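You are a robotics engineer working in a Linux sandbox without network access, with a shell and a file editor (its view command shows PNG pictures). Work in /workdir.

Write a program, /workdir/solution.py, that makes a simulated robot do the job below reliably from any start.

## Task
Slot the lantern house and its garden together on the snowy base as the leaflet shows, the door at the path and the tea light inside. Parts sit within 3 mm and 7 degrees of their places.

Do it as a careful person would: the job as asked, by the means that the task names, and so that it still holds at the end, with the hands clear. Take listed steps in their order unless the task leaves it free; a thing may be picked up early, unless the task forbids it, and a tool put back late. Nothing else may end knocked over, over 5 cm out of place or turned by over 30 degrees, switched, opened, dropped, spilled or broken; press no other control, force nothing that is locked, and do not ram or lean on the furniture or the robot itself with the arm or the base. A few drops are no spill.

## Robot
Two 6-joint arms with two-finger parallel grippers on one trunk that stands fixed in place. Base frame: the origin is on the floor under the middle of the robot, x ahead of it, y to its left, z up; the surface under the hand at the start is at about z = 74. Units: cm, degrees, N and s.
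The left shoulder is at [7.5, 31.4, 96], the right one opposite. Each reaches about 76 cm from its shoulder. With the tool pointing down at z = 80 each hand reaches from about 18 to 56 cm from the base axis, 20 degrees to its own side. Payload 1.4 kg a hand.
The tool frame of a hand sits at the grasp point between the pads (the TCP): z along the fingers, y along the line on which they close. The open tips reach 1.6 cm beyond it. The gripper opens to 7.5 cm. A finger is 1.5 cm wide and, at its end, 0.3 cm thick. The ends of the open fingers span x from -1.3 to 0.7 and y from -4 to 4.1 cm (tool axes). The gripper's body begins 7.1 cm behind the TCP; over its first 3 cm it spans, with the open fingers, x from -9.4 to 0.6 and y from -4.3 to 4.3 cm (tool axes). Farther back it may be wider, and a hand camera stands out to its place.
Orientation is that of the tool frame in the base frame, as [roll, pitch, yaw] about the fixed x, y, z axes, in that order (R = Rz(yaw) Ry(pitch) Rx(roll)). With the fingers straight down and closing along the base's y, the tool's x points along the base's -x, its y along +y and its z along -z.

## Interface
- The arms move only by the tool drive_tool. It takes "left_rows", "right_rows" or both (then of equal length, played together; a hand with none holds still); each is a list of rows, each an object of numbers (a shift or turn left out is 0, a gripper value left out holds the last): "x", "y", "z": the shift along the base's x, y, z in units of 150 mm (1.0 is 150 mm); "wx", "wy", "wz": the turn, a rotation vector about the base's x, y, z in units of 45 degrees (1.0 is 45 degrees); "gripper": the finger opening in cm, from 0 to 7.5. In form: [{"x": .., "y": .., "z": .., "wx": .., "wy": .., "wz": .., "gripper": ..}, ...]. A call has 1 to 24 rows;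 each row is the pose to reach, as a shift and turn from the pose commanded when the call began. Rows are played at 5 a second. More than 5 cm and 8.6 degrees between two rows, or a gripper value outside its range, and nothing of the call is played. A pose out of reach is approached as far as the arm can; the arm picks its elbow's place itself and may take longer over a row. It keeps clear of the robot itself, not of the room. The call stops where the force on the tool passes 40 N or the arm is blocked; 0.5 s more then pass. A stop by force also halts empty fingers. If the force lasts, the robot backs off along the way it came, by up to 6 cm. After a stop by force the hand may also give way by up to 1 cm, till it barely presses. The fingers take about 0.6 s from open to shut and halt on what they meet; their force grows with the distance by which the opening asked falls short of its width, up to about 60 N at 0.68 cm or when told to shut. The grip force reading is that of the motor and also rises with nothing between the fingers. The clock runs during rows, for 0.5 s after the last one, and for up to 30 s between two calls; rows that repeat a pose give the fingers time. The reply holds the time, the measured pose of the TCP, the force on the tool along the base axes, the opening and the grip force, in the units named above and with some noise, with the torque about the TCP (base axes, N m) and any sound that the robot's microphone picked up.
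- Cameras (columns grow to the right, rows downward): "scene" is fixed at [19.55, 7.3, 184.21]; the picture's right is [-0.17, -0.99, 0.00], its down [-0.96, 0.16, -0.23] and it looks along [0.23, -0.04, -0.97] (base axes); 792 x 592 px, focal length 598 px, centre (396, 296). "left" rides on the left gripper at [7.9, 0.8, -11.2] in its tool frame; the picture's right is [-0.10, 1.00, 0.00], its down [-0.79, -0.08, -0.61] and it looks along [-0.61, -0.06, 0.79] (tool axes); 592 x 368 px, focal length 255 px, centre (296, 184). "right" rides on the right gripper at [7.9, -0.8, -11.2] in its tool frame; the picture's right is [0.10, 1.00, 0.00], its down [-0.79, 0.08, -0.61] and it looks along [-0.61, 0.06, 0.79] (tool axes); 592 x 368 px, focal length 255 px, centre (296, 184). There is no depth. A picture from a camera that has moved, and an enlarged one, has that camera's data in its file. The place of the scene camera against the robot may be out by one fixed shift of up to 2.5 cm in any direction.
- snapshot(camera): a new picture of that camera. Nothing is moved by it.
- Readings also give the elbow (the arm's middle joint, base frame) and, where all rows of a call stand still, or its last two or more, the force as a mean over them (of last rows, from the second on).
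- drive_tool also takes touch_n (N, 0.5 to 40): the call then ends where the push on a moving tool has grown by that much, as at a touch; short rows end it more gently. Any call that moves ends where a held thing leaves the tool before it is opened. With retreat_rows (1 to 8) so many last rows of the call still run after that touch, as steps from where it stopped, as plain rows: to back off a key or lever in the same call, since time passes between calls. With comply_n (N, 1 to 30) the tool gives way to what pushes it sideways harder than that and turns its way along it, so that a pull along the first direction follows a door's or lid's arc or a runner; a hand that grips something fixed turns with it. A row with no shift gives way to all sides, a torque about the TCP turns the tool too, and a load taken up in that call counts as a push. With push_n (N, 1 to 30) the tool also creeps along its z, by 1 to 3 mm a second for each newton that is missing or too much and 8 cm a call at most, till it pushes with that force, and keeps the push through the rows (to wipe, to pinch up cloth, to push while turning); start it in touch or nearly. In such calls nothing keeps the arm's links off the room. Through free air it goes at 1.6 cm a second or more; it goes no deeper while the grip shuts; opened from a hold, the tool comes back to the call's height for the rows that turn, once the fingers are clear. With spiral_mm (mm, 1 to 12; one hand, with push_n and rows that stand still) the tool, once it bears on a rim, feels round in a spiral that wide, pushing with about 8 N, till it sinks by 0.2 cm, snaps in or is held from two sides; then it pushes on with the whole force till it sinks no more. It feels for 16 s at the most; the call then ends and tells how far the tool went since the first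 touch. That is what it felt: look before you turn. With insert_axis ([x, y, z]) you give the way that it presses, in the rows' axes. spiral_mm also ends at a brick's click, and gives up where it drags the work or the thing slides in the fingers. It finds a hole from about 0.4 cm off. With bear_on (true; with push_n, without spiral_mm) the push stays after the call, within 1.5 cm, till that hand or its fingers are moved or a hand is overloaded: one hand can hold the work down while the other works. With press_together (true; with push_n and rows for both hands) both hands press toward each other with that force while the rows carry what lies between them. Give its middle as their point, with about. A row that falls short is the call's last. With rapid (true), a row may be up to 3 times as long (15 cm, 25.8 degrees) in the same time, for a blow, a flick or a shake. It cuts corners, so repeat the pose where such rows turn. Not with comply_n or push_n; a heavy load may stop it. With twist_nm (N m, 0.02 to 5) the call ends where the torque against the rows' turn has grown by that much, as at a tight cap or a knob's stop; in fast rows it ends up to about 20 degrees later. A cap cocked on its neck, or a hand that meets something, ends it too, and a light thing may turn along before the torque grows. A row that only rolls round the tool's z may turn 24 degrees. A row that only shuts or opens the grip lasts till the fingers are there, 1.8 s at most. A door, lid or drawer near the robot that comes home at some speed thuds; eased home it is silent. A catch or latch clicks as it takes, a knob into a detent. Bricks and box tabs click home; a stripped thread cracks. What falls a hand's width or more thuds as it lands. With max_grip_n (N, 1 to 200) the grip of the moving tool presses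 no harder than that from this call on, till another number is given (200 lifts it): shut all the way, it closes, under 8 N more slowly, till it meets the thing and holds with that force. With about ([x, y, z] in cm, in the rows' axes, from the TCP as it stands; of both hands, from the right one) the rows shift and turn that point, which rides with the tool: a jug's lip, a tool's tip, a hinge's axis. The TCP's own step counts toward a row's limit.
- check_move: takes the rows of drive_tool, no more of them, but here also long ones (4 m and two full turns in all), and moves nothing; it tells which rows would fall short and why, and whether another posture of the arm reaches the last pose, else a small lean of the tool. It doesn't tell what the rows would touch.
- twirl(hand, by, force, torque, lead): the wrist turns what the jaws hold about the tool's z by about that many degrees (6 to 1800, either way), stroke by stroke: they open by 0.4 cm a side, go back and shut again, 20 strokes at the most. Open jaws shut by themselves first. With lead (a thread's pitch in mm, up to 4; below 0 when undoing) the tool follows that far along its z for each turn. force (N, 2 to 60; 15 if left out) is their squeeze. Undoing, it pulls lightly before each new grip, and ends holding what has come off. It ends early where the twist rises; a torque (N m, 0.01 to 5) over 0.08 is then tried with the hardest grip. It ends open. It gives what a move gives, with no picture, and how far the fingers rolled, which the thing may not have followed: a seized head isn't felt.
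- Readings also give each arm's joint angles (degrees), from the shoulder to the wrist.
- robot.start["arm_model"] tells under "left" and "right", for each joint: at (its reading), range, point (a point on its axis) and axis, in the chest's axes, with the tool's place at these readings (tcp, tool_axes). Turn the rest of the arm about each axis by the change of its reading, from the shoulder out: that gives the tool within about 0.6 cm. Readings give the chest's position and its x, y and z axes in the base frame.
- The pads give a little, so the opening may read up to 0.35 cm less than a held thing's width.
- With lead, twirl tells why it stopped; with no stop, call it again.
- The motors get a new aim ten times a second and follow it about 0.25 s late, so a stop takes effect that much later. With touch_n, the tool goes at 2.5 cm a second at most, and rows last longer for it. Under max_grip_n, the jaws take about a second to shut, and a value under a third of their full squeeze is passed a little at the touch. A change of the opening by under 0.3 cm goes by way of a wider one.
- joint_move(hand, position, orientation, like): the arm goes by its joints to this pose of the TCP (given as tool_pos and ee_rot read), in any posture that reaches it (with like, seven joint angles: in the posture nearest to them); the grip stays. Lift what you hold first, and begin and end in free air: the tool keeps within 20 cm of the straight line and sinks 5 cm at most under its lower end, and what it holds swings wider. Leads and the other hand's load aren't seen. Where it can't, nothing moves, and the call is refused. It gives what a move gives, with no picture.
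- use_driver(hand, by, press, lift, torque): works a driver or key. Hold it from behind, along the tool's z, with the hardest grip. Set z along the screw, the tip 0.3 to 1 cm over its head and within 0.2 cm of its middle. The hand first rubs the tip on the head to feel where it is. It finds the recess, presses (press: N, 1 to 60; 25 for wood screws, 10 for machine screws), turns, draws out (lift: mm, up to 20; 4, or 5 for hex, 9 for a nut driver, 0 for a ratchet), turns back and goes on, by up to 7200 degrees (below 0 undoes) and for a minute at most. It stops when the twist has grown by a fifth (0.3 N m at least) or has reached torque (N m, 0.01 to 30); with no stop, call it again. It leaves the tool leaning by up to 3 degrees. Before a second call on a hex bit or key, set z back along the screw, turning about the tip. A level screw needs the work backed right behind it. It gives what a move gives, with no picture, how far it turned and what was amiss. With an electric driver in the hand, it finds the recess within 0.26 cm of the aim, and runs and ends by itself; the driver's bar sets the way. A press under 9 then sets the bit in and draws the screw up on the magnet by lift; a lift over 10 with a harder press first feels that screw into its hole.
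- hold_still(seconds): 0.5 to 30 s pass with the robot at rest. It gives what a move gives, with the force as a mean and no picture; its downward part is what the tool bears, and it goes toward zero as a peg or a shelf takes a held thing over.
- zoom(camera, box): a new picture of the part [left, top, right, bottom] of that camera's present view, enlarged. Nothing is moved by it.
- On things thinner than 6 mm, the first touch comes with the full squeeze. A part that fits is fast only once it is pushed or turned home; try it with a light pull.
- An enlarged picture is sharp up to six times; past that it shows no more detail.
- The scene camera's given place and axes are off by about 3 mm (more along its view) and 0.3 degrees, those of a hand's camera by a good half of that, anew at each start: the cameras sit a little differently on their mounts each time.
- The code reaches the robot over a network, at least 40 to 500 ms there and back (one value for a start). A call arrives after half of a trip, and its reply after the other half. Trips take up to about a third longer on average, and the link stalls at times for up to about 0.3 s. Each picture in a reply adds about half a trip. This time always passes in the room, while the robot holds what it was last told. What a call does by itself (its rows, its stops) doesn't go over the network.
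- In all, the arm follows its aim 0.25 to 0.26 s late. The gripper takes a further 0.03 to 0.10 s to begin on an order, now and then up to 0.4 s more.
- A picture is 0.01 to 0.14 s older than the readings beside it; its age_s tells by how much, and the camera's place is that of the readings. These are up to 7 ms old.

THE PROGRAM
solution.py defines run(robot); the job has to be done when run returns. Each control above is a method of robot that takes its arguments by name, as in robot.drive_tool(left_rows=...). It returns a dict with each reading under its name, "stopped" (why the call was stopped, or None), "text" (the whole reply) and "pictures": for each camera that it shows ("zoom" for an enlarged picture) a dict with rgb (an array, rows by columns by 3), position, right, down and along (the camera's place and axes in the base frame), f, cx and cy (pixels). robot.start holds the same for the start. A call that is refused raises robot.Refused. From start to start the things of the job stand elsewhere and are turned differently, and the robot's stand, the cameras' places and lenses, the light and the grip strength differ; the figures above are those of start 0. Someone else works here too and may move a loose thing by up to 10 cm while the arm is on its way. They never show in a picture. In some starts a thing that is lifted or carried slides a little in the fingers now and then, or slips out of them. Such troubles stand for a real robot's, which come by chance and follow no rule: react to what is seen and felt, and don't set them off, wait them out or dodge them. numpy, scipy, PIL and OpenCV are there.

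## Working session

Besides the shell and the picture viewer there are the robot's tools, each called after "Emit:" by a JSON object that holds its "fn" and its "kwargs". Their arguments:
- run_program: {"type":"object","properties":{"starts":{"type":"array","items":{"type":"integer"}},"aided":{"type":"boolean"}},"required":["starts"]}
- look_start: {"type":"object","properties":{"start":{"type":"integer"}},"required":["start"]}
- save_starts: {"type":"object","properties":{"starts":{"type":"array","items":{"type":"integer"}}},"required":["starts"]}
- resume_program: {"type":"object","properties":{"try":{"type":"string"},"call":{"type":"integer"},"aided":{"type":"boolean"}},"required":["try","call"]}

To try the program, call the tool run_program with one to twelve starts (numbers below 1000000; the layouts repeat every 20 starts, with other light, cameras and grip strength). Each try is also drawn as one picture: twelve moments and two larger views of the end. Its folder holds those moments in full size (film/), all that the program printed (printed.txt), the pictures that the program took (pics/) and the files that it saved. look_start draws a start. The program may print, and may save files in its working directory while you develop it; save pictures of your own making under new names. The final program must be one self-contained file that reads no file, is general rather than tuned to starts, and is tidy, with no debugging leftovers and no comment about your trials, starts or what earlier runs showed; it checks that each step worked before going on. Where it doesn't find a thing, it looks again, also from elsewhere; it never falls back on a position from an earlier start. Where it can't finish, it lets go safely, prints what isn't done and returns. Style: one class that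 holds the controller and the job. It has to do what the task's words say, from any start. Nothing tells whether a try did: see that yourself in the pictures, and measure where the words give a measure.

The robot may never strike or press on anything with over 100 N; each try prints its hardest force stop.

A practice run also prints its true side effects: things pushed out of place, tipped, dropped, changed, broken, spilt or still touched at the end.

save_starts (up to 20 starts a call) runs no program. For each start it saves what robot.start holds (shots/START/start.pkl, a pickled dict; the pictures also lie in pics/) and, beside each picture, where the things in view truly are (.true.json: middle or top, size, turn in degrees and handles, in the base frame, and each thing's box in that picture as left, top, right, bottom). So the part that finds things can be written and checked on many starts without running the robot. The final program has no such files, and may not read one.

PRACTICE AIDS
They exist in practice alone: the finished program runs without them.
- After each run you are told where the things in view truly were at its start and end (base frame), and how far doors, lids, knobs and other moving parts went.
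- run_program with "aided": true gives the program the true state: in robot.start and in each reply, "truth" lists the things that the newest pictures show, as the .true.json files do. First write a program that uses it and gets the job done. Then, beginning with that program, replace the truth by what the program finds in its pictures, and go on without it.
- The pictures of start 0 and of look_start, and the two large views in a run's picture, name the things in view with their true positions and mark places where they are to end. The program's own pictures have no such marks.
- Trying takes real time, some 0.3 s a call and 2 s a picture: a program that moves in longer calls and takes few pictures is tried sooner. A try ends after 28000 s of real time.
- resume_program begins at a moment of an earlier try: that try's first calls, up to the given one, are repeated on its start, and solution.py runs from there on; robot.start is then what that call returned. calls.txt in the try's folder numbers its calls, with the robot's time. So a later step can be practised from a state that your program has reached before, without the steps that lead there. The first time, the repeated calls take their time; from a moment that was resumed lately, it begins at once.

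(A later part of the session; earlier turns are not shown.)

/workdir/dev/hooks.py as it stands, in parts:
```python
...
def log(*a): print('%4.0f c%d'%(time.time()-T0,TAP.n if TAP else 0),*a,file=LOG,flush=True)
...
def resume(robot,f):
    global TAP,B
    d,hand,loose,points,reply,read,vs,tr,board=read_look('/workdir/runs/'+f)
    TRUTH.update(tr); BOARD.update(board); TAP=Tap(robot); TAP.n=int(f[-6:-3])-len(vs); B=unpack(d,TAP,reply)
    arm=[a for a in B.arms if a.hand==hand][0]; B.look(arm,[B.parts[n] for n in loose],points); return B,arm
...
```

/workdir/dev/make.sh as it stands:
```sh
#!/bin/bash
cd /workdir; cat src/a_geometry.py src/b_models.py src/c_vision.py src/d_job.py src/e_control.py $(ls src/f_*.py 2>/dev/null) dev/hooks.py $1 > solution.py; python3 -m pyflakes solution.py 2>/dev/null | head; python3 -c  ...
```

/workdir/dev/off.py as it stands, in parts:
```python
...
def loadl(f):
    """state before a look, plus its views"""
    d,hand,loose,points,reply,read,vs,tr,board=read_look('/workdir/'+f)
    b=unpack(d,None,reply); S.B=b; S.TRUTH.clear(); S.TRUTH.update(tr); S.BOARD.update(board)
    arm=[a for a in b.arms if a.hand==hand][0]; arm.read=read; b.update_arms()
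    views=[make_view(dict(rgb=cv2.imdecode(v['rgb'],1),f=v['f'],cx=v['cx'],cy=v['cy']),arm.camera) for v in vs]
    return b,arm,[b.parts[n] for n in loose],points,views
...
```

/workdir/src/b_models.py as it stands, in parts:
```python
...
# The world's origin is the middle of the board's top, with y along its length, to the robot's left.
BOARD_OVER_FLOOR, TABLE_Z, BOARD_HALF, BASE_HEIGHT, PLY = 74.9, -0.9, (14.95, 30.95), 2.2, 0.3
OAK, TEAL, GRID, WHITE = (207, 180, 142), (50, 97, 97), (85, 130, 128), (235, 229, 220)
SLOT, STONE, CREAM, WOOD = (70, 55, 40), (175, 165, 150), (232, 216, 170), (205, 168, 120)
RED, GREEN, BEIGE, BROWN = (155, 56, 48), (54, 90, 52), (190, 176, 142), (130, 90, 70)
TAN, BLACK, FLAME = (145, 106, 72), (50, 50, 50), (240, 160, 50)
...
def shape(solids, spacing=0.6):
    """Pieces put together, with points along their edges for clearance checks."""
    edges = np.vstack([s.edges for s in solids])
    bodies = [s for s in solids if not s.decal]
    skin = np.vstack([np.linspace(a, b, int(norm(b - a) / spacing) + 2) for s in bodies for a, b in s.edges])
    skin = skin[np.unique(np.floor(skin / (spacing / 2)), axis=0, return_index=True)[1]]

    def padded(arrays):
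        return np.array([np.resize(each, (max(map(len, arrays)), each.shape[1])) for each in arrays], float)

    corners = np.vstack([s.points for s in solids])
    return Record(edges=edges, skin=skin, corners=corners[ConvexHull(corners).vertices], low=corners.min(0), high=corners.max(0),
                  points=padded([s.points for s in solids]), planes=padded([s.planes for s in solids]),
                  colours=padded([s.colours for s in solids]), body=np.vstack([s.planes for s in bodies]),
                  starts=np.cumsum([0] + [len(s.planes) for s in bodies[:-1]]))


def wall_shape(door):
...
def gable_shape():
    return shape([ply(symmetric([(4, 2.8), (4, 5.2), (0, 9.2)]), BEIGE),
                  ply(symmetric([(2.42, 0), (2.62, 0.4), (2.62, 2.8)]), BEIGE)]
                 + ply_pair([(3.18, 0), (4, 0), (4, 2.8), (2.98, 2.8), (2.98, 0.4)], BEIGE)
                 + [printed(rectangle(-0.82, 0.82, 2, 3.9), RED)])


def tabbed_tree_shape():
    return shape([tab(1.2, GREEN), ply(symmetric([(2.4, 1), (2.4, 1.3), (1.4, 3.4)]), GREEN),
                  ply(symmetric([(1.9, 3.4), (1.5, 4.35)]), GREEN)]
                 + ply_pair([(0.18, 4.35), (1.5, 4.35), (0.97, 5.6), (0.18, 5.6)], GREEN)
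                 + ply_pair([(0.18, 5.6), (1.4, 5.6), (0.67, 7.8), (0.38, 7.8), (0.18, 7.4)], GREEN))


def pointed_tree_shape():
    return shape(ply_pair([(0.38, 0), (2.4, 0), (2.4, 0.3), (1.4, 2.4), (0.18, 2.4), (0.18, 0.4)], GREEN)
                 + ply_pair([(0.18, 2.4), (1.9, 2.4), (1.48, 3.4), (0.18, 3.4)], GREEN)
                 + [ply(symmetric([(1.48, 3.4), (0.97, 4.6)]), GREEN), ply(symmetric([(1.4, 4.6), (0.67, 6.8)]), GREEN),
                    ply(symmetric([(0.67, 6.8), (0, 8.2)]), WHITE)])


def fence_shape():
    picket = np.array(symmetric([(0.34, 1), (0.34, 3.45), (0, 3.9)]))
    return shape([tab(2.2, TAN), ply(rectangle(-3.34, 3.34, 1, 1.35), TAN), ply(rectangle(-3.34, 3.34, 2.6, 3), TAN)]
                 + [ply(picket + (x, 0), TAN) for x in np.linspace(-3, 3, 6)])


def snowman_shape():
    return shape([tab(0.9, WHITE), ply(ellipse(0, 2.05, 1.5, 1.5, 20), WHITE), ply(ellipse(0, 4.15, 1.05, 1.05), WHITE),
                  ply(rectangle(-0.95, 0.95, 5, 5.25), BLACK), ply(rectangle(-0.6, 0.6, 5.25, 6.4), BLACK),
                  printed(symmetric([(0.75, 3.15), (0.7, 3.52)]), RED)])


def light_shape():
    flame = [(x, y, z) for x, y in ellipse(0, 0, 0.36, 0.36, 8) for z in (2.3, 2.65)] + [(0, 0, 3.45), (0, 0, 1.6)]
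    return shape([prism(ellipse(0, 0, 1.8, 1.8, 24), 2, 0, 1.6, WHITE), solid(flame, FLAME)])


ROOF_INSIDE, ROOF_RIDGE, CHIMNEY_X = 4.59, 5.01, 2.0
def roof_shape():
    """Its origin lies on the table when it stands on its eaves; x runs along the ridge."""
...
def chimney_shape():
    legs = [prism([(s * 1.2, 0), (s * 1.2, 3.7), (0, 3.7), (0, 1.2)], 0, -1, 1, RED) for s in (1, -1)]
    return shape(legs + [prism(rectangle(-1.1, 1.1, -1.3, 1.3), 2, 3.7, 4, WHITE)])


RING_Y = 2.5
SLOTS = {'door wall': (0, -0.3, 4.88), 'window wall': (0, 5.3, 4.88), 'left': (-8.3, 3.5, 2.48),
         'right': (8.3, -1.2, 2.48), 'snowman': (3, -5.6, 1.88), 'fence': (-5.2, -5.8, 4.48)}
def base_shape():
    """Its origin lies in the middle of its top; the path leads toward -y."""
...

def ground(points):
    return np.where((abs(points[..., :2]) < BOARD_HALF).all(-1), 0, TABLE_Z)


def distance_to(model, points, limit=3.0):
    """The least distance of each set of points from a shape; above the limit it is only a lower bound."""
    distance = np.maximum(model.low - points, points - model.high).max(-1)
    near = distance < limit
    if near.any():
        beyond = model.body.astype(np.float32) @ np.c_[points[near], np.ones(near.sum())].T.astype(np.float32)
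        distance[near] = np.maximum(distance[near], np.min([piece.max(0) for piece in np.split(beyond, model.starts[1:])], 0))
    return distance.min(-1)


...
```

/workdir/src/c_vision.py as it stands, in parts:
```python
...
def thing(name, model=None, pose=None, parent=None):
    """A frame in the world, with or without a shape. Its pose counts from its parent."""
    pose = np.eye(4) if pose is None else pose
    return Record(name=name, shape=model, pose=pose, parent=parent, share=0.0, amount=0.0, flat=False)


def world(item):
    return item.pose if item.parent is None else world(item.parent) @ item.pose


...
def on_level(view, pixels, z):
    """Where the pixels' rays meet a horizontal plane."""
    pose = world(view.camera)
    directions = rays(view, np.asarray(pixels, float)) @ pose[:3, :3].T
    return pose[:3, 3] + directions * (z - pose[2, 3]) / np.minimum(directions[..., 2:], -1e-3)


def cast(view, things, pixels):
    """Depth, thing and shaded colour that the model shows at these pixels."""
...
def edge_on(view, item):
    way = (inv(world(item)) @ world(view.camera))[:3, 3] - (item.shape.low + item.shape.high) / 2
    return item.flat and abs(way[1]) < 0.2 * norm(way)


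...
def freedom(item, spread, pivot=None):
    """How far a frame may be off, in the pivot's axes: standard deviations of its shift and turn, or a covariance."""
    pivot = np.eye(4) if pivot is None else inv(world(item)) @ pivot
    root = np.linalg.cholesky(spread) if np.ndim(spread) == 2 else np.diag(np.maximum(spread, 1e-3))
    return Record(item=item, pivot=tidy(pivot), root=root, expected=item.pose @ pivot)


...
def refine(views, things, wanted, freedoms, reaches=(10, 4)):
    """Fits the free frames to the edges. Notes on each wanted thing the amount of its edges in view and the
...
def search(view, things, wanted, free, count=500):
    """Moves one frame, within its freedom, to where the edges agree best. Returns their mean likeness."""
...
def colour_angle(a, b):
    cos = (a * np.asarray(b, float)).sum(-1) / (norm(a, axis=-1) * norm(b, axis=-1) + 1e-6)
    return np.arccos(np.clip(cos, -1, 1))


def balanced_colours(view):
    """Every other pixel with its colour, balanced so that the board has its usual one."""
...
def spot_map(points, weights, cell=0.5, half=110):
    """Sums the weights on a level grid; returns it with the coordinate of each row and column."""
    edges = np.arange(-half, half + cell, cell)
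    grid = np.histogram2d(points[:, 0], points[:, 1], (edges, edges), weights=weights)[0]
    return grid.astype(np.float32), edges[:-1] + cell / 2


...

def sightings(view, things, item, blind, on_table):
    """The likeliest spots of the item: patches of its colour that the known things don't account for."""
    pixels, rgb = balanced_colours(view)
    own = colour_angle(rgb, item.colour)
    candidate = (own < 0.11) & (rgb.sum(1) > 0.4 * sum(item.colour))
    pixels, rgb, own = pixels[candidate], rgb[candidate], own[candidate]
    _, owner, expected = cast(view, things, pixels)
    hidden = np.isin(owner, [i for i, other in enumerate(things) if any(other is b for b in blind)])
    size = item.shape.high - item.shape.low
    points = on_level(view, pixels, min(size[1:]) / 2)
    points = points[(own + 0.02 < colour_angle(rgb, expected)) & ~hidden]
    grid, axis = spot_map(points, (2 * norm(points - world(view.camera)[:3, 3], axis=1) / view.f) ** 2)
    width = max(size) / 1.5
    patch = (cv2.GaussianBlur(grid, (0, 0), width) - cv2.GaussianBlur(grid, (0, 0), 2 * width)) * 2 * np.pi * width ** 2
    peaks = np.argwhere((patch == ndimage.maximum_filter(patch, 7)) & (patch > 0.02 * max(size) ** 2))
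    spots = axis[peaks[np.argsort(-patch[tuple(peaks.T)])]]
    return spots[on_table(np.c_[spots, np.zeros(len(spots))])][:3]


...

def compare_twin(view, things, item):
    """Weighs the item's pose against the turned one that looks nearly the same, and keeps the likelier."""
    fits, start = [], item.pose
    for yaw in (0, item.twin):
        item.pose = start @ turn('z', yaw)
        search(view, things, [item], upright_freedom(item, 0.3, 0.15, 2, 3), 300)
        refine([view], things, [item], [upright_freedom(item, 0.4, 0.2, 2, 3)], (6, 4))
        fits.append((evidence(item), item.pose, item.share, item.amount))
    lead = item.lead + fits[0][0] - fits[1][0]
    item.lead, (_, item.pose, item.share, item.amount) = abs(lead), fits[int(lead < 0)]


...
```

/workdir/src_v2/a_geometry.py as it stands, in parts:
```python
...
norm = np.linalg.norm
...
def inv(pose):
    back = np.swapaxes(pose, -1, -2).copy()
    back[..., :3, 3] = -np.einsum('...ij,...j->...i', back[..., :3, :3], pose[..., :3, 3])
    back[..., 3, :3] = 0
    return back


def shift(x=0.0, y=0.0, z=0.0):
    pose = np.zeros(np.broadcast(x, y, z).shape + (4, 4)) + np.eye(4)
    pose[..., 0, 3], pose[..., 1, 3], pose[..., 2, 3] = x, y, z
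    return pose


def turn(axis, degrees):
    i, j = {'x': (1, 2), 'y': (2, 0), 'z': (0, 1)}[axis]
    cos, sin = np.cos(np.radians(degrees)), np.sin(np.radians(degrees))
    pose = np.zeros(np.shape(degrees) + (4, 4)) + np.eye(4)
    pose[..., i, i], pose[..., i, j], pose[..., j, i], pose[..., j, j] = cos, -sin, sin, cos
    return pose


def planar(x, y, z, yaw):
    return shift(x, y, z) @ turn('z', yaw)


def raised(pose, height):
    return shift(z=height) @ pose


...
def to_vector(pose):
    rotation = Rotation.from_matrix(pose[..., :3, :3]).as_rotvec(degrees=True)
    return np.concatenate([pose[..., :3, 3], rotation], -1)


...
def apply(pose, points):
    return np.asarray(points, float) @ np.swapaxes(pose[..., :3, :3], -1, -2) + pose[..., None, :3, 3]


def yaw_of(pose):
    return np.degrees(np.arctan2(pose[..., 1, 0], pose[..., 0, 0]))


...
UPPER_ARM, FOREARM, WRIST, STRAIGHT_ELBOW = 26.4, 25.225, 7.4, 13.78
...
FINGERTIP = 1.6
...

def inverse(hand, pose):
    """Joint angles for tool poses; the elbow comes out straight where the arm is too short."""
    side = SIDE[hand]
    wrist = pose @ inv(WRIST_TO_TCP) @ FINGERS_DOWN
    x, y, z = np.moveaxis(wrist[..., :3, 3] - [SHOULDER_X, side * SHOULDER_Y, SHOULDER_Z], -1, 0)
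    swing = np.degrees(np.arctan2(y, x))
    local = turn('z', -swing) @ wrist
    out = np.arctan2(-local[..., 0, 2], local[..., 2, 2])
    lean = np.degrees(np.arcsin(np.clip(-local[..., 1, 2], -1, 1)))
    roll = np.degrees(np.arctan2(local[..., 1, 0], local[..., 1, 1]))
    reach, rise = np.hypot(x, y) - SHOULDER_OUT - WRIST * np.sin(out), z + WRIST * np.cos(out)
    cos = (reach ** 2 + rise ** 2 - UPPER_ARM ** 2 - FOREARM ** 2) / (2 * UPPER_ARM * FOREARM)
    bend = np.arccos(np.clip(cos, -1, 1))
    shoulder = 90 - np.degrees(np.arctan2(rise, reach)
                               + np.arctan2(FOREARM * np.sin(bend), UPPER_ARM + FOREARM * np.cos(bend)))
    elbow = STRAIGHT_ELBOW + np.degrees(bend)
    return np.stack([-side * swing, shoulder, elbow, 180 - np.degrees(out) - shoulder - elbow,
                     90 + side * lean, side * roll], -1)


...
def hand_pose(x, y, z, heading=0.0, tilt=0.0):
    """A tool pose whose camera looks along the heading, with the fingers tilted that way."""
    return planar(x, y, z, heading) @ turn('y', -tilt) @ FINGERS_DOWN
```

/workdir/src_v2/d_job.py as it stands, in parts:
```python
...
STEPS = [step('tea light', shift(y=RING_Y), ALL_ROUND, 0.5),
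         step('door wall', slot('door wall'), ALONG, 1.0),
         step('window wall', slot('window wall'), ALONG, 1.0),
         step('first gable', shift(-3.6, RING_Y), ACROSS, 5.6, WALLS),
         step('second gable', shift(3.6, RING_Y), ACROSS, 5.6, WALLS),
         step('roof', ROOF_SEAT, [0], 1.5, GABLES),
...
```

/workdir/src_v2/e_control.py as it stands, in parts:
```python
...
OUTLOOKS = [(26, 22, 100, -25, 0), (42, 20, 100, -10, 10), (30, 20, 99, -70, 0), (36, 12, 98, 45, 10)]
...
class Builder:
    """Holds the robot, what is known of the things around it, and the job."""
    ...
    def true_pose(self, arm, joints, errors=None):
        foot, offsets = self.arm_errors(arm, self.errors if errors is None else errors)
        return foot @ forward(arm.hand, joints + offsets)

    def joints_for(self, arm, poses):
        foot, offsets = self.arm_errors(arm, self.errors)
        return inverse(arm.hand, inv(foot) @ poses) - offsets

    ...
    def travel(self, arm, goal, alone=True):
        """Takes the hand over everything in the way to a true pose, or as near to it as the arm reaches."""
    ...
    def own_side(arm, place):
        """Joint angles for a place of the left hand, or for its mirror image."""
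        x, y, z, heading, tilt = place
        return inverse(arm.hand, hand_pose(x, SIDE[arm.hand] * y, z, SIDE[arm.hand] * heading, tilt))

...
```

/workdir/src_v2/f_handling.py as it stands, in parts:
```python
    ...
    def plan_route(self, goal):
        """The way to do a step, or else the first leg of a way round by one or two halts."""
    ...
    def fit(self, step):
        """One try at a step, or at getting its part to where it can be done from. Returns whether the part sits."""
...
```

View /tmp/m.png

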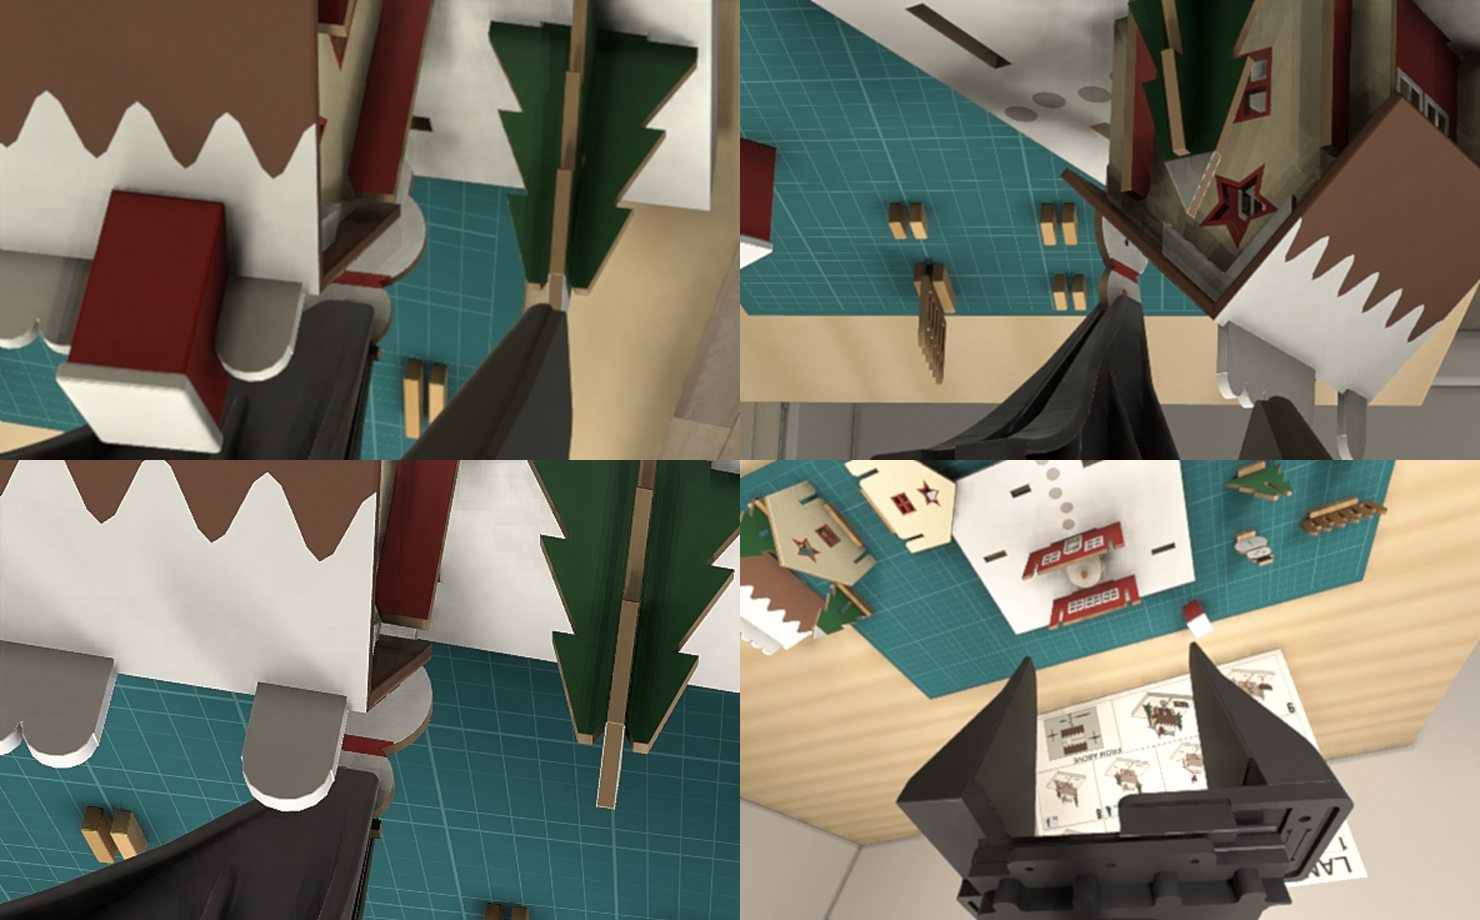

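```bash
cd /workdir; export OMP_NUM_THREADS=1; f(){ awk -v a=$2 -v b=$3 '{n=substr($2,2)+0} n>=a && n<=b' $1/log.txt | cut -c6-220 | sed 's/  */ /g' | grep -v 'look \|recogn'; }; f runs/012_start29 100 112 | tail -14; cat > /tmp/t.py <<'E'
import sys; sys.path.insert(0,'/workdir')
from dev.off import *
import glob
fs=sorted(glob.glob('/workdir/runs/012_start29/l*.pk')); print(fs[-3:])
b,arm,loose,points,views=loadl(fs[-1][9:])
for n in ('tea light','chimney','roof','base'): print(n,to_vector(world(b.parts[n])),b.parts[n].known)
print('leaflet',to_vector(b.leaflet.pose),'trunk',to_vector(b.trunk.pose))
w=b.plan_route(STEPS[0]); print(w.cost,w.arm.hand,to_vector(w.grasp)); pick=world(b.parts['tea light'])@w.grasp
for h in (0,3,8,12): print(h,b.joints_for(w.arm,raised(pick,h)))
E
python3 /tmp/t.py; grep -E 'NOTE|STEP' runs/012_start23/log.txt | tail -4 | cut -c1-150;  grep -E 'NOTE|STEP' runs/012_start32/log.txt | cut -c1-120 | sed 's/  */ /g' | head -20
```

```text
c105 base 0.92/502 [-0.21 -0.08 0. -0. 0. -0.55] err [-0.05 0.03 0.05] yaw 118.8/118.5 tilt 0.0/0
c105 STEP tea light base left 4.1 [ 0.2 0. 0.92 -3.93 -29.83 -14.65]
c108 ! stops so far: 1 | stopped in row 3 (left hand): the arm was blocked
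c108 NOTE the left arm was stopped on its way
c109 ! stops so far: 1
c110 ! stops so far: 1
c111 ! stops so far: 2 | stopped in row 14 (left hand): the arm was blocked
c111 Traceback (most recent call last):
['/workdir/runs/012_start29/l095.pk', '/workdir/runs/012_start29/l098.pk', '/workdir/runs/012_start29/l105.pk']
tea light [12.78 28.26 -0.03  0.11  0.18 -3.93] True
chimney [-26.75  -9.28  -0.92   0.84  -0.44 -60.56] True
roof [  8.65 -20.3    0.56  -1.14  -1.76 100.99] True
base [ -8.68  -0.41   2.2    0.     0.   119.34] True
leaflet [24.27 -5.44 -0.9  -0.    0.   10.19] trunk [-55.36  -5.19 -74.9    0.     0.    -1.66]
4.001946233528313 left [ -0.57   0.21   2.31  19.6  148.89  -5.25]
0 [-10.37  74.23  37.57  46.02  77.19 -18.2 ]
3 [-10.37  72.69  33.81  51.32  77.18 -18.2 ]
8 [-10.38  77.56  12.59  67.67  77.18 -18.21]
12 [-10.39  73.34  12.59  71.89  77.18 -18.22]
1865 c668 NOTE no hand can bring the second pointed half to its place
1892 c680 NOTE no hand can bring the second pointed half to its place
1918 c692 STEP snowman base left 0.6 [  0.    0.    4.3   0.  -10.    0. ]
2039 c739 STEP fence base left 0.5 [  0.    0.    2.2   0.   -0.  180. ]
 211 c36 STEP slide None [ -3.15 -4.82 2.55 0.01 0.01 176.63] [ -3.15 -4.82 2.55 0.01 0.01 176.63] []
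 211 c36 STEP tea light base left 1.8 [ 0.07 0. 0.78 0. -10. 0. ]
 471 c98 STEP door wall base left 0.9 [ 0. 0. 4.6 0. -0. 0. ]
 821 c180 STEP window wall base left 0.7 [ 0. 0. 4.6 0. -10. 0. ]
1052 c252 STEP first gable base right 0.8 [ 0. 0. 7. 0. -10. 0.]
1211 c308 STEP second gable base right 0.8 [ 0. 0. 7. 0. -10. 0.]
1370 c355 STEP roof base right 0.7 [ -0.3 0. 5.4 15.69 -0. 179.32]
1410 c371 NOTE the roof slipped out of the fingers
1477 c388 STEP roof base right 0.7 [ -0.3 0. 5.4 15.69 -0. 179.32]
1586 c427 NOTE no hand can bring the chimney to its place
1618 c440 NOTE no hand can bring the chimney to its place
1651 c452 NOTE no hand can bring the chimney to its place
1680 c464 NOTE no hand can bring the chimney to its place
1709 c476 STEP first tabbed half base left 0.9 [ 0. 0. 5.7 0. -10. 0. ]
1916 c547 STEP second tabbed half base left 0.9 [ 0. 0. 5.7 15.69 -0. 179.32]
2277 c677 NOTE the second tabbed half did not go in
2325 c690 STEP second tabbed half base left 0.6 [ -0.09 0.04 5.47 -15.79 1.55 -179.26]
2673 c799 NOTE the second tabbed half did not go in
2722 c812 STEP second tabbed half base left 0.5 [ -0.09 0.04 5.5 15.81 -2.07 179.14]
2945 c882 STEP first pointed half base right 1.4 [ 1.26 0. 5. 0. -10. 0. ]
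```

View /workdir/runs/012_start29/film.png

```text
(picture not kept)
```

```bash
cd /workdir; cat > dev/run_x.py <<'E'
def run(robot):
    b,arm=resume(robot,'012_start29/l105.pk')
    _play=Builder.play
    def play(self,arm,joints,**o):
        r=_play(self,arm,joints,**o); print(arm.hand,len(joints),'to',np.round(joints[-1]),'read',self.reply[arm.hand+'_joint angles'],'F',self.reply[arm.hand+'_force'],r); return r
    Builder.play=play
    w=b.plan_route(STEPS[0])
    pick=world(b.parts['tea light'])@w.grasp
    for act in (lambda:b.travel(w.arm,raised(pick,8.3)),lambda:b.travel(w.arm,b.true_pose(w.arm,b.own_side(w.arm,OUTLOOKS[0])))):
        try: act()
        except InterruptedError as e: print(e, b.reply['text'][-300:])
E
dev/make.sh dev/run_x.py
```

```text
(no output)
```

Emit:
{"fn": "resume_program", "kwargs": {"try": "012_start29", "call": 103, "aided": true}}

```text
start 29: the program ran to its end; ended at 196 s after 7 calls; force stops 0; side effects: lantern chimney on the floor; picture: runs/016_start29/film.png
truly, at the start (base frame, cm): snowy base middle [62.0, 10.7, 76.2], turned 91.0 degrees; battery tea light middle [64.4, 37.6, 76.6], turned 113.0 degrees; door wall middle [40.1, 29.4, 78.2], turned -86.0 degrees; window wall middle [45.6, 29.7, 78.2], turned -86.0 degrees; gable wall middle [45.4, -8.3, 79.5], turned 4.0 degrees; gable wall middle [45.8, -13.5, 79.5], turned 4.0 degrees; folded roof middle [63.8, -10.9, 78.3], turned 104.0 degrees; chimney middle [44.8, 20.5, 76.9], turned -23.0 degrees; tabbed tree half middle [50.8, 34.6, 78.8], turned -86.0 degrees; pointed tree half middle [44.1, -19.2, 79.0], turned 4.0 degrees; tabbed tree half middle [51.3, 26.1, 78.8], turned -86.0 degrees; pointed tree half middle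 [52.6, -18.6, 79.0], turned 4.0 degrees; picket fence middle [56.8, 34.4, 76.8], turned -86.0 degrees; snowman middle [57.3, 26.0, 78.1], turned -86.0 degrees
truly, at the end (base frame, cm): snowy base middle [44.9, 7.6, 76.2], turned 122.0 degrees; battery tea light middle [64.4, 37.6, 76.6], turned 113.0 degrees; door wall middle [40.1, 29.4, 78.2], turned -86.0 degrees; window wall middle [45.5, 29.7, 78.2], turned -86.0 degrees; gable wall middle [45.4, -8.3, 79.5], turned 4.0 degrees; gable wall middle [45.8, -13.5, 79.5], turned 4.0 degrees; folded roof middle [63.8, -10.9, 78.3], turned 104.0 degrees; chimney middle [31.4, 8.5, 1.3], turned 53.0 degrees; tabbed tree half middle [50.8, 34.6, 78.8], turned -86.0 degrees; pointed tree half middle [44.1, -19.2, 79.0], turned 4.0 degrees; tabbed tree half middle [51.3, 26.1, 78.8], turned -86.0 degrees; pointed tree half middle [52.6, -18.6, 79.0], turned 4.0 degrees; picket fence middle [56.8, 34.4, 76.8], turned -86.0 degrees; snowman middle [57.3, 26.0, 78.1], turned -86.0 degrees; teal project board middle [53.4, 8.7, 74.9], turned -86.0 degrees
left 2 to [ 36.  29.  86.  52. 112.  55.] read [35.9, 28.8, 0.0, 85.9, 51.5, 111.9, 55.1] F [0.5, 0.0, -2.0] None
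left 13 to [-10.  70.  22.  83.  77. -18.] read [-10.2, 70.8, 0.0, 22.4, 84.3, 77.2, -18.1] F [4.2, 0.9, 0.5] None
left 3 to [-10.  77.  22.  67.  77. -18.] read [-10.2, 76.9, 0.0, 22.6, 67.9, 77.3, -18.2] F [-0.5, -0.9, 0.6] None
left 3 to [-10.  70.  22.  83.  77. -18.] read [-10.2, 69.1, 0.0, 23.9, 81.4, 77.2, -18.1] F [-2.2, -0.3, 0.0] None
left 14 to [ 22.  -3. 103.  80.  90.  -3.] read [22.3, -2.1, 0.0, 103.1, 79.1, 89.7, -2.9] F [0.0, 0.3, -1.4] stopped in row 14 (left hand): the arm was blocked; the commanded pose is now the measured one
the left arm was stopped on its way w: [6.46, -30.35, 122.52]
left joints allow a turn about the tool's z of: [120.0, -130.0]
chest position: [0.01, -0.01, 96.0]
chest axes: [[1.0, 0.0, 0.0], [0.0, 1.0, 0.0], [0.0, 0.0, 1.0]]
stops so far: 1
stopped in row 14 (left hand): the arm was blocked; the commanded pose is now the measured one
```

```bash
cd /workdir; python3 - <<'E'
s=open('src/a_geometry.py').read()
s=s.replace('''def inverse(hand, pose):
    """Joint angles for tool poses; the elbow comes out straight where the arm is too short."""''','''def inverse(hand, pose, least_elbow=STRAIGHT_ELBOW):
    """Joint angles for tool poses; the hand falls short where the elbow would have to open further."""''')
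s=s.replace("    bend = np.arccos(np.clip(cos, -1, 1))\n","    bend = np.maximum(np.arccos(np.clip(cos, -1, 1)), np.radians(least_elbow - STRAIGHT_ELBOW))\n")
open('src/a_geometry.py','w').write(s)

s=open('src/b_models.py').read()
s=s.replace("""BOARD_OVER_FLOOR, TABLE_Z, BOARD_HALF, BASE_HEIGHT, PLY = 74.9, -0.9, (14.95, 30.95), 2.2, 0.3
""","""BOARD_OVER_FLOOR, TABLE_Z, BOARD_HALF, BASE_HEIGHT, PLY = 74.9, -0.9, (14.95, 30.95), 2.2, 0.3
TABLE, SAFE_GROUND = np.array([(-21, -55), (45, 48)]), np.array([(-15, -46), (15, 31)])
""")
s=s.replace("""    return Record(edges=edges, skin=skin, corners=corners[ConvexHull(corners).vertices], low=corners.min(0), high=corners.max(0),
                  points=padded([s.points for s in solids]), planes=padded([s.planes for s in solids]),
                  colours=padded([s.colours for s in solids]), body=np.vstack([s.planes for s in bodies]),
                  starts=np.cumsum([0] + [len(s.planes) for s in bodies[:-1]]))
""","""    low, high = corners.min(0), corners.max(0)
    return Record(edges=edges, skin=skin, corners=corners[ConvexHull(corners).vertices],
                  low=low, high=high, centre=(low + high) / 2, size=high - low,
                  points=padded([s.points for s in solids]), planes=padded([s.planes for s in solids]),
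                  colours=padded([s.colours for s in solids]), body=np.vstack([s.planes for s in bodies]),
                  starts=np.cumsum([len(s.planes) for s in bodies[:-1]], dtype=int))
""")
s=s.replace("np.split(beyond, model.starts[1:])","np.split(beyond, model.starts)")
s=s.replace('''def ground(points):''','''def inside(points, area, margin=0.0):
    return ((points[..., :2] > area[0] + margin) & (points[..., :2] < area[1] - margin)).all(-1)


def ground(points):''')
open('src/b_models.py','w').write(s)

s=open('src/c_vision.py').read()
s=s.replace("[:3, 3] - (item.shape.low + item.shape.high) / 2","[:3, 3] - item.shape.centre")
a,z=s.index("def sightings("),s.index("def compare_twin(")
s=s[:a]+'''def colour_gap(a, b):
    """How unlike two colours are; shade counts for little."""
    return np.hypot(colour_angle(a, b), 0.1 * np.log((norm(a, axis=-1) + 1) / norm(b, axis=-1)))


def sightings(view, things, item, blind):
    """Patches of the item's colours that the known things don't account for: their middles and their areas."""
    pixels, rgb = balanced_colours(view)
    own = np.min([colour_gap(rgb, colour) for colour in item.colours], 0)
    pixels, rgb, own = pixels[own < 0.12], rgb[own < 0.12], own[own < 0.12]
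    _, owner, expected = cast(view, things, pixels)
    hidden = np.isin(owner, [i for i, other in enumerate(things) if any(other is b for b in blind)])
    level, width = min(item.shape.size) / 2, max(item.shape.size) / 1.5
    points = on_level(view, pixels, level)[(own + 0.02 < colour_gap(rgb, expected)) & ~hidden]
    grid, axis = spot_map(points, (2 * norm(points - world(view.camera)[:3, 3], axis=1) / view.f) ** 2)
    patch = (cv2.GaussianBlur(grid, (0, 0), width) - cv2.GaussianBlur(grid, (0, 0), 2 * width)) * 2 * np.pi * width ** 2
    peaks = np.argwhere((patch == ndimage.maximum_filter(patch, 7)) & (patch > 0.03 * width ** 2))
    return np.c_[axis[peaks], np.full(len(peaks), level)], patch[tuple(peaks.T)]


def middle(item):
    return apply(world(item), [item.shape.centre])[0]


def corners_of(item):
    return apply(world(item), item.shape.corners)


def resting(model, pose):
    """The shape turned as in the pose, with its middle over the origin and its lowest point on it."""
    return shift(*-apply(pose, [model.centre])[0, :2], -apply(pose, model.corners)[:, 2].min()) @ pose


def lying(item, spot, yaw, rest):
    """The item's pose when it rests on the ground with its middle over the spot."""
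    return planar(*spot[:2], ground(np.asarray(spot)), yaw) @ resting(item.shape, rest)


def settled(item):
    """The pose into which the item falls when it is let go on level ground."""
    turned = min((world(item) @ inv(rest) for rest in item.rests), key=tilt_of)
    return lying(item, middle(item), yaw_of(turned), inv(turned) @ world(item))


def upright_freedom(item, slide, rise, rock, spin):
    return freedom(item, [slide, slide, rise, rock, rock, spin], shift(*middle(item)))


def evidence(item):
    return item.amount * (2 * item.share - 1)


def recognise(views, things, item, poses, rise, rock):
    """Tries the item near each of the poses, and leaves it in the one that fits best."""
    slide, trials, fits = 0.25 + 0.1 * max(item.shape.size), [], []
    for item.pose in poses:
        trials.append((search(views[-1], things, [item], upright_freedom(item, slide, rise, rock, 10), 200), item.pose))
    for _, item.pose in sorted(trials, key=lambda trial: -trial[0])[:5]:
        search(views[-1], things, [item], upright_freedom(item, slide / 3, rise, rock, 4), 300)
        refine(views, things, [item], [upright_freedom(item, 0.5, rise, rock, 5)], (6, 4))
        fits.append((evidence(item), item.pose, item.share, item.amount))
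    _, item.pose, item.share, item.amount = max(fits, key=lambda fit: fit[0])


'''+s[z:]
open('src/c_vision.py','w').write(s)
E
cat > src/d_job.py <<'E'

# -------------------------------------------------------------------------------------- the job

GRASP = np.dtype([('pose', float, (4, 4)), ('width', float), ('opening', float), ('cost', float), ('low', bool)])
TILTS = (-10, 0, 10, 20, 30, 40, 47)
ALONG, ACROSS, ALL_ROUND = (0, 180), (90, -90), range(0, 360, 15)
UPRIGHT, FLAT = np.eye(4), turn('x', 90)


def grasps(spots, headings, tilts, width, slack, frame=UPRIGHT, low=False):
    """Tool poses in a part's axes, for spots of the fingertips in the frame, each with a cost.
    In a low grasp the fingertips go on down to what lies under them."""
    return [(frame @ hand_pose(x, y, z, heading, tilt) @ shift(z=-FINGERTIP), width, min(width + slack, 7.5), cost, low)
            for x, y, z, cost in spots for heading in headings for tilt in tilts]


def low_grasps(frame, headings, tilts, width, slack, cost=0.0):
    """With the fingertips' lowest corners just over the frame's origin."""
    return [grasp for heading in headings for tilt in tilts
            for spot in [(0.25 * np.sign(tilt), 0, 0.16 + 0.6 * abs(np.sin(np.radians(tilt))), cost)]
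            for grasp in grasps([spot], [0], [tilt], width, slack, frame @ turn('z', heading), True)]


def plate_grasps(z, *offsets):
    return grasps([(0, 0, z, 0)] + [(side * x, 0, z, 0.5 * x) for x in offsets for side in (1, -1)], ALONG, TILTS, PLY, 1.4)


def pointed_grasps():
    """The fingers must pass beside the other half, or else hold the tip alone."""
    beside = [grasps([(side * (0.98 + 1.6 * np.tan(np.radians(tilt))), 0, 5.0, 0)], [heading], [tilt], PLY, 1.4)
              for side, heading in zip((1, -1), ALONG) for tilt in (0, 10)]
    tip = [grasps([(0, 0, 7.0 + 0.25 * np.sin(np.radians(tilt)), 1)], ALONG, [tilt], PLY, 1.4) for tilt in TILTS[1:]]
    return sum(beside + tip, [])


def rim_grasps(frame, half_x, half_z, angles=(90, 180, 270)):
    """By the faces of a plate whose middle lies at the frame, from its sides and its foot."""
    return [grasp for angle in angles for depth in [(half_x if angle % 180 else half_z) - 1.8]
            for grasp in grasps([(0, 0, depth, 1)], ALONG, (0, 25), PLY, 1.4, frame @ turn('y', angle))]


def edge_grasps(*spans):
    """By the edges of a plate that lies. A span is its middle (x, z), its angle from upright, its width and a cost."""
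    return [grasp for x, z, angle, width, cost in spans for side in ((1, -1) if x else (1,))
            for frame in [inv(FLAT) @ planar(side * x, -z, -PLY / 2, side * angle)]
            for grasp in low_grasps(frame, ALONG, (-20, 0, 20, 38), width, 1.2, cost)]


def light_grasps(tilts):
    """The fingertips stay above the ring."""
    return [grasp for tilt in tilts for sin in [np.sin(np.radians(tilt))]
            for grasp in grasps([(0, 0, 0.7 + 0.45 * abs(sin), 0)], [0], [tilt], 3.6, 2.2, shift(0.4 * sin))]


def chimney_grasps(tilts, sink=0.0):
    return [grasp for headings, width, cost in ((ALONG, 2.6, 0), (ACROSS, 2.2, 0.5)) for heading in headings for tilt in tilts
            for x in [sink * np.sign(tilt)]
            for grasp in grasps([(x, 0, 2.3, cost), (x, 0, 3.35, cost + 1)], [0], [tilt], width, 1.8, turn('z', heading))]


def turned(rows, yaws):
    return [(turn('z', yaw) @ pose, *rest) for yaw in yaws for pose, *rest in rows]


def part(name, model, colours, usual, rescues, rests, tumbles=(), rock=3.0, turns=range(0, 360, 30), twin=None):
    """A thing to be fitted, with its usual grasps and more for when it has fallen. It lies in one of the rests,
    turned any way and rocked by about so many degrees; after a fall it may lean, or lie in one of the tumbles.
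    Turned by its twin angle it looks nearly the same; its lead tells how sure its turn is."""
    item = thing(name, model)
    item.grasps, item.all_grasps = np.rec.array(usual, GRASP), np.rec.array(usual + rescues, GRASP)
    item.tumbles = [turn(axis, angle) @ rests[0] for axis in 'xy' for angle in (25, -25)] + list(tumbles)
    item.colours, item.rests, item.rock, item.turns, item.twin, item.lead = colours, rests, rock, turns, twin, 0.0
    item.known = item.seen = item.flat = name in RACKS
    item.rack = item.pose = planar(*RACKS[name][:2], 0, RACKS[name][2]) if item.flat else np.eye(4)
    return item


def make_plates():
    wall = [RED], plate_grasps(4.6, 1.5), edge_grasps((0, 3.3, 0, 6.6, 0), (1.6, 3.3, 0, 6.6, 0.3), (4.3, 3.8, 0, 5.6, 1))
    kinds = {'door wall': (wall_shape(True), *wall), 'window wall': (wall_shape(False), *wall),
             'gable': (gable_shape(), [BEIGE], plate_grasps(7.0),
                       edge_grasps((2.2, 2.9, 22.5, 6.3, 0), (0.95, 5.6, -67.5, 6.8, 0.5))),
             'tabbed half': (tabbed_tree_shape(), [GREEN], plate_grasps(5.7),
                             edge_grasps((0, 1.15, 90, 4.8, 0), (0, 3.4, 90, 3.8, 0.5), (0, 5.6, 90, 2.8, 1))),
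             'pointed half': (pointed_tree_shape(), [GREEN], pointed_grasps(),
                              edge_grasps((0, 0.15, 90, 4.8, 0.5), (0, 2.4, 90, 3.8, 0), (0, 4.6, 90, 2.8, 1))),
             'snowman': (snowman_shape(), [WHITE, RED, BLACK, WOOD],
                         plate_grasps(4.3) + grasps([(0, 0, 5.45, 3)], ACROSS, TILTS, 1.2, 1.4),
                         edge_grasps((0, 2.05, 90, 3.0, 0), (0, 3.2, 0, 6.4, 1), (0, 4.15, 90, 2.1, 1))),
             'fence': (fence_shape(), [TAN], plate_grasps(2.2, 1.2) + grasps([(0, 0, 2.2, 3)], ACROSS, TILTS, 6.68, 1.4),
                       edge_grasps((0, 2.2, 90, 6.68, 0), (1.7, 1.95, 0, 3.9, 0.5)))}
    steep = [turn('x', 30), turn('x', 30) @ turn('y', 90), turn('x', 30) @ turn('y', -90)]
    return [part(name, model, colours, usual, edges + rim_grasps(shift(*model.centre), *model.size[::2] / 2), [FLAT], steep, 6)
            for name in RACKS for key, (model, colours, usual, edges) in kinds.items() if name.endswith(key)]


def make_parts():
    crest = [(-0.3, 0, 5.4, 0), (-1.7, 0, 5.4, 0.5), (-3.2, 0, 5.4, 1.5), (3.7, 0, 5.4, 3)]
    crest = (grasps(crest, ALONG, TILTS, PLY, 1.8) + grasps([(-1.6, 0, 5.6, 3)], ACROSS, TILTS, 5.1, 1.6)
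             + grasps([(3.73, 0, 5.6, 4)], ACROSS, TILTS, 1.34, 1.4))
    slopes = turned(rim_grasps(shift(0, 3, 1.8) @ turn('x', 45), 4.7, 2.4), ALONG)
    slants = chimney_grasps((-105, -90, -75, -60, -50, -44, 52, 62, 75, 90, 105, 120), 0.5)
    return make_plates() + [
        part('base', base_shape(), [WHITE], low_grasps(shift(y=RING_Y), ALL_ROUND, TILTS[1:], 4.3, 2.0), [], [UPRIGHT], rock=0),
        part('roof', roof_shape(), [BROWN], crest, slopes, [UPRIGHT],
             [turn('y', 90), turn('y', -90), turn('x', 125), turn('x', -125)], 4, twin=180),
        part('chimney', chimney_shape(), [RED], chimney_grasps(TILTS) + slants, chimney_grasps((-140, 140, 180)),
             [UPRIGHT, turn('x', 88.5), turn('y', 88.5)], [turn('x', 180)], twin=90),
        part('tea light', light_shape(), [WHITE], turned(light_grasps((-35, -20, *TILTS, 60, 72)), ALL_ROUND),
             turned(light_grasps((-120, -60, 100, 135, 170)), ALL_ROUND), [UPRIGHT],
             [turn('z', yaw) @ turn('x', angle) for yaw in ALL_ROUND[::2] for angle in (90, 133)], 10, [0])]


def step(name, seat, turns, entry, supports=(), on='base'):
    """A part's seat, the turns that leave it the same, and the height over it at which the joint begins."""
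    seats = (seat[..., None, :, :] @ turn('z', np.array(turns))).reshape(-1, 4, 4)
    return Record(name=name, seats=seats, entry=entry, supports=supports, on=on)


def slot(name):
    return shift(*SLOTS[name][:2], -1)


WALLS, GABLES = ('door wall', 'window wall'), ('first gable', 'second gable')
ROOF_SEAT = shift(0, RING_Y, 9.2 - ROOF_INSIDE)
STEPS = [step('tea light', shift(y=RING_Y), ALL_ROUND, 0.5),
         step('door wall', slot('door wall'), ALONG, 1.0),
         step('window wall', slot('window wall'), ALONG, 1.0),
         step('first gable', shift(-3.6, RING_Y), ACROSS, 5.6, WALLS),
         step('second gable', shift(3.6, RING_Y), ACROSS, 5.6, WALLS),
         step('roof', ROOF_SEAT, [0], 1.5, GABLES),
         step('chimney', shift(CHIMNEY_X, 0, ROOF_RIDGE - 1.2), ALONG, 2.0, on='roof'),
         step('first tabbed half', slot('left'), ALONG, 1.0),
         step('second tabbed half', slot('right'), ALONG, 1.0),
         step('first pointed half', raised(slot('left'), 1), ACROSS, 6.8, ['first tabbed half']),
         step('second pointed half', raised(slot('right'), 1), ACROSS, 6.8, ['second tabbed half']),
         step('snowman', slot('snowman'), [0], 1.0),
         step('fence', slot('fence'), ALONG, 1.0)]
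E
```

```text
(no output)
```

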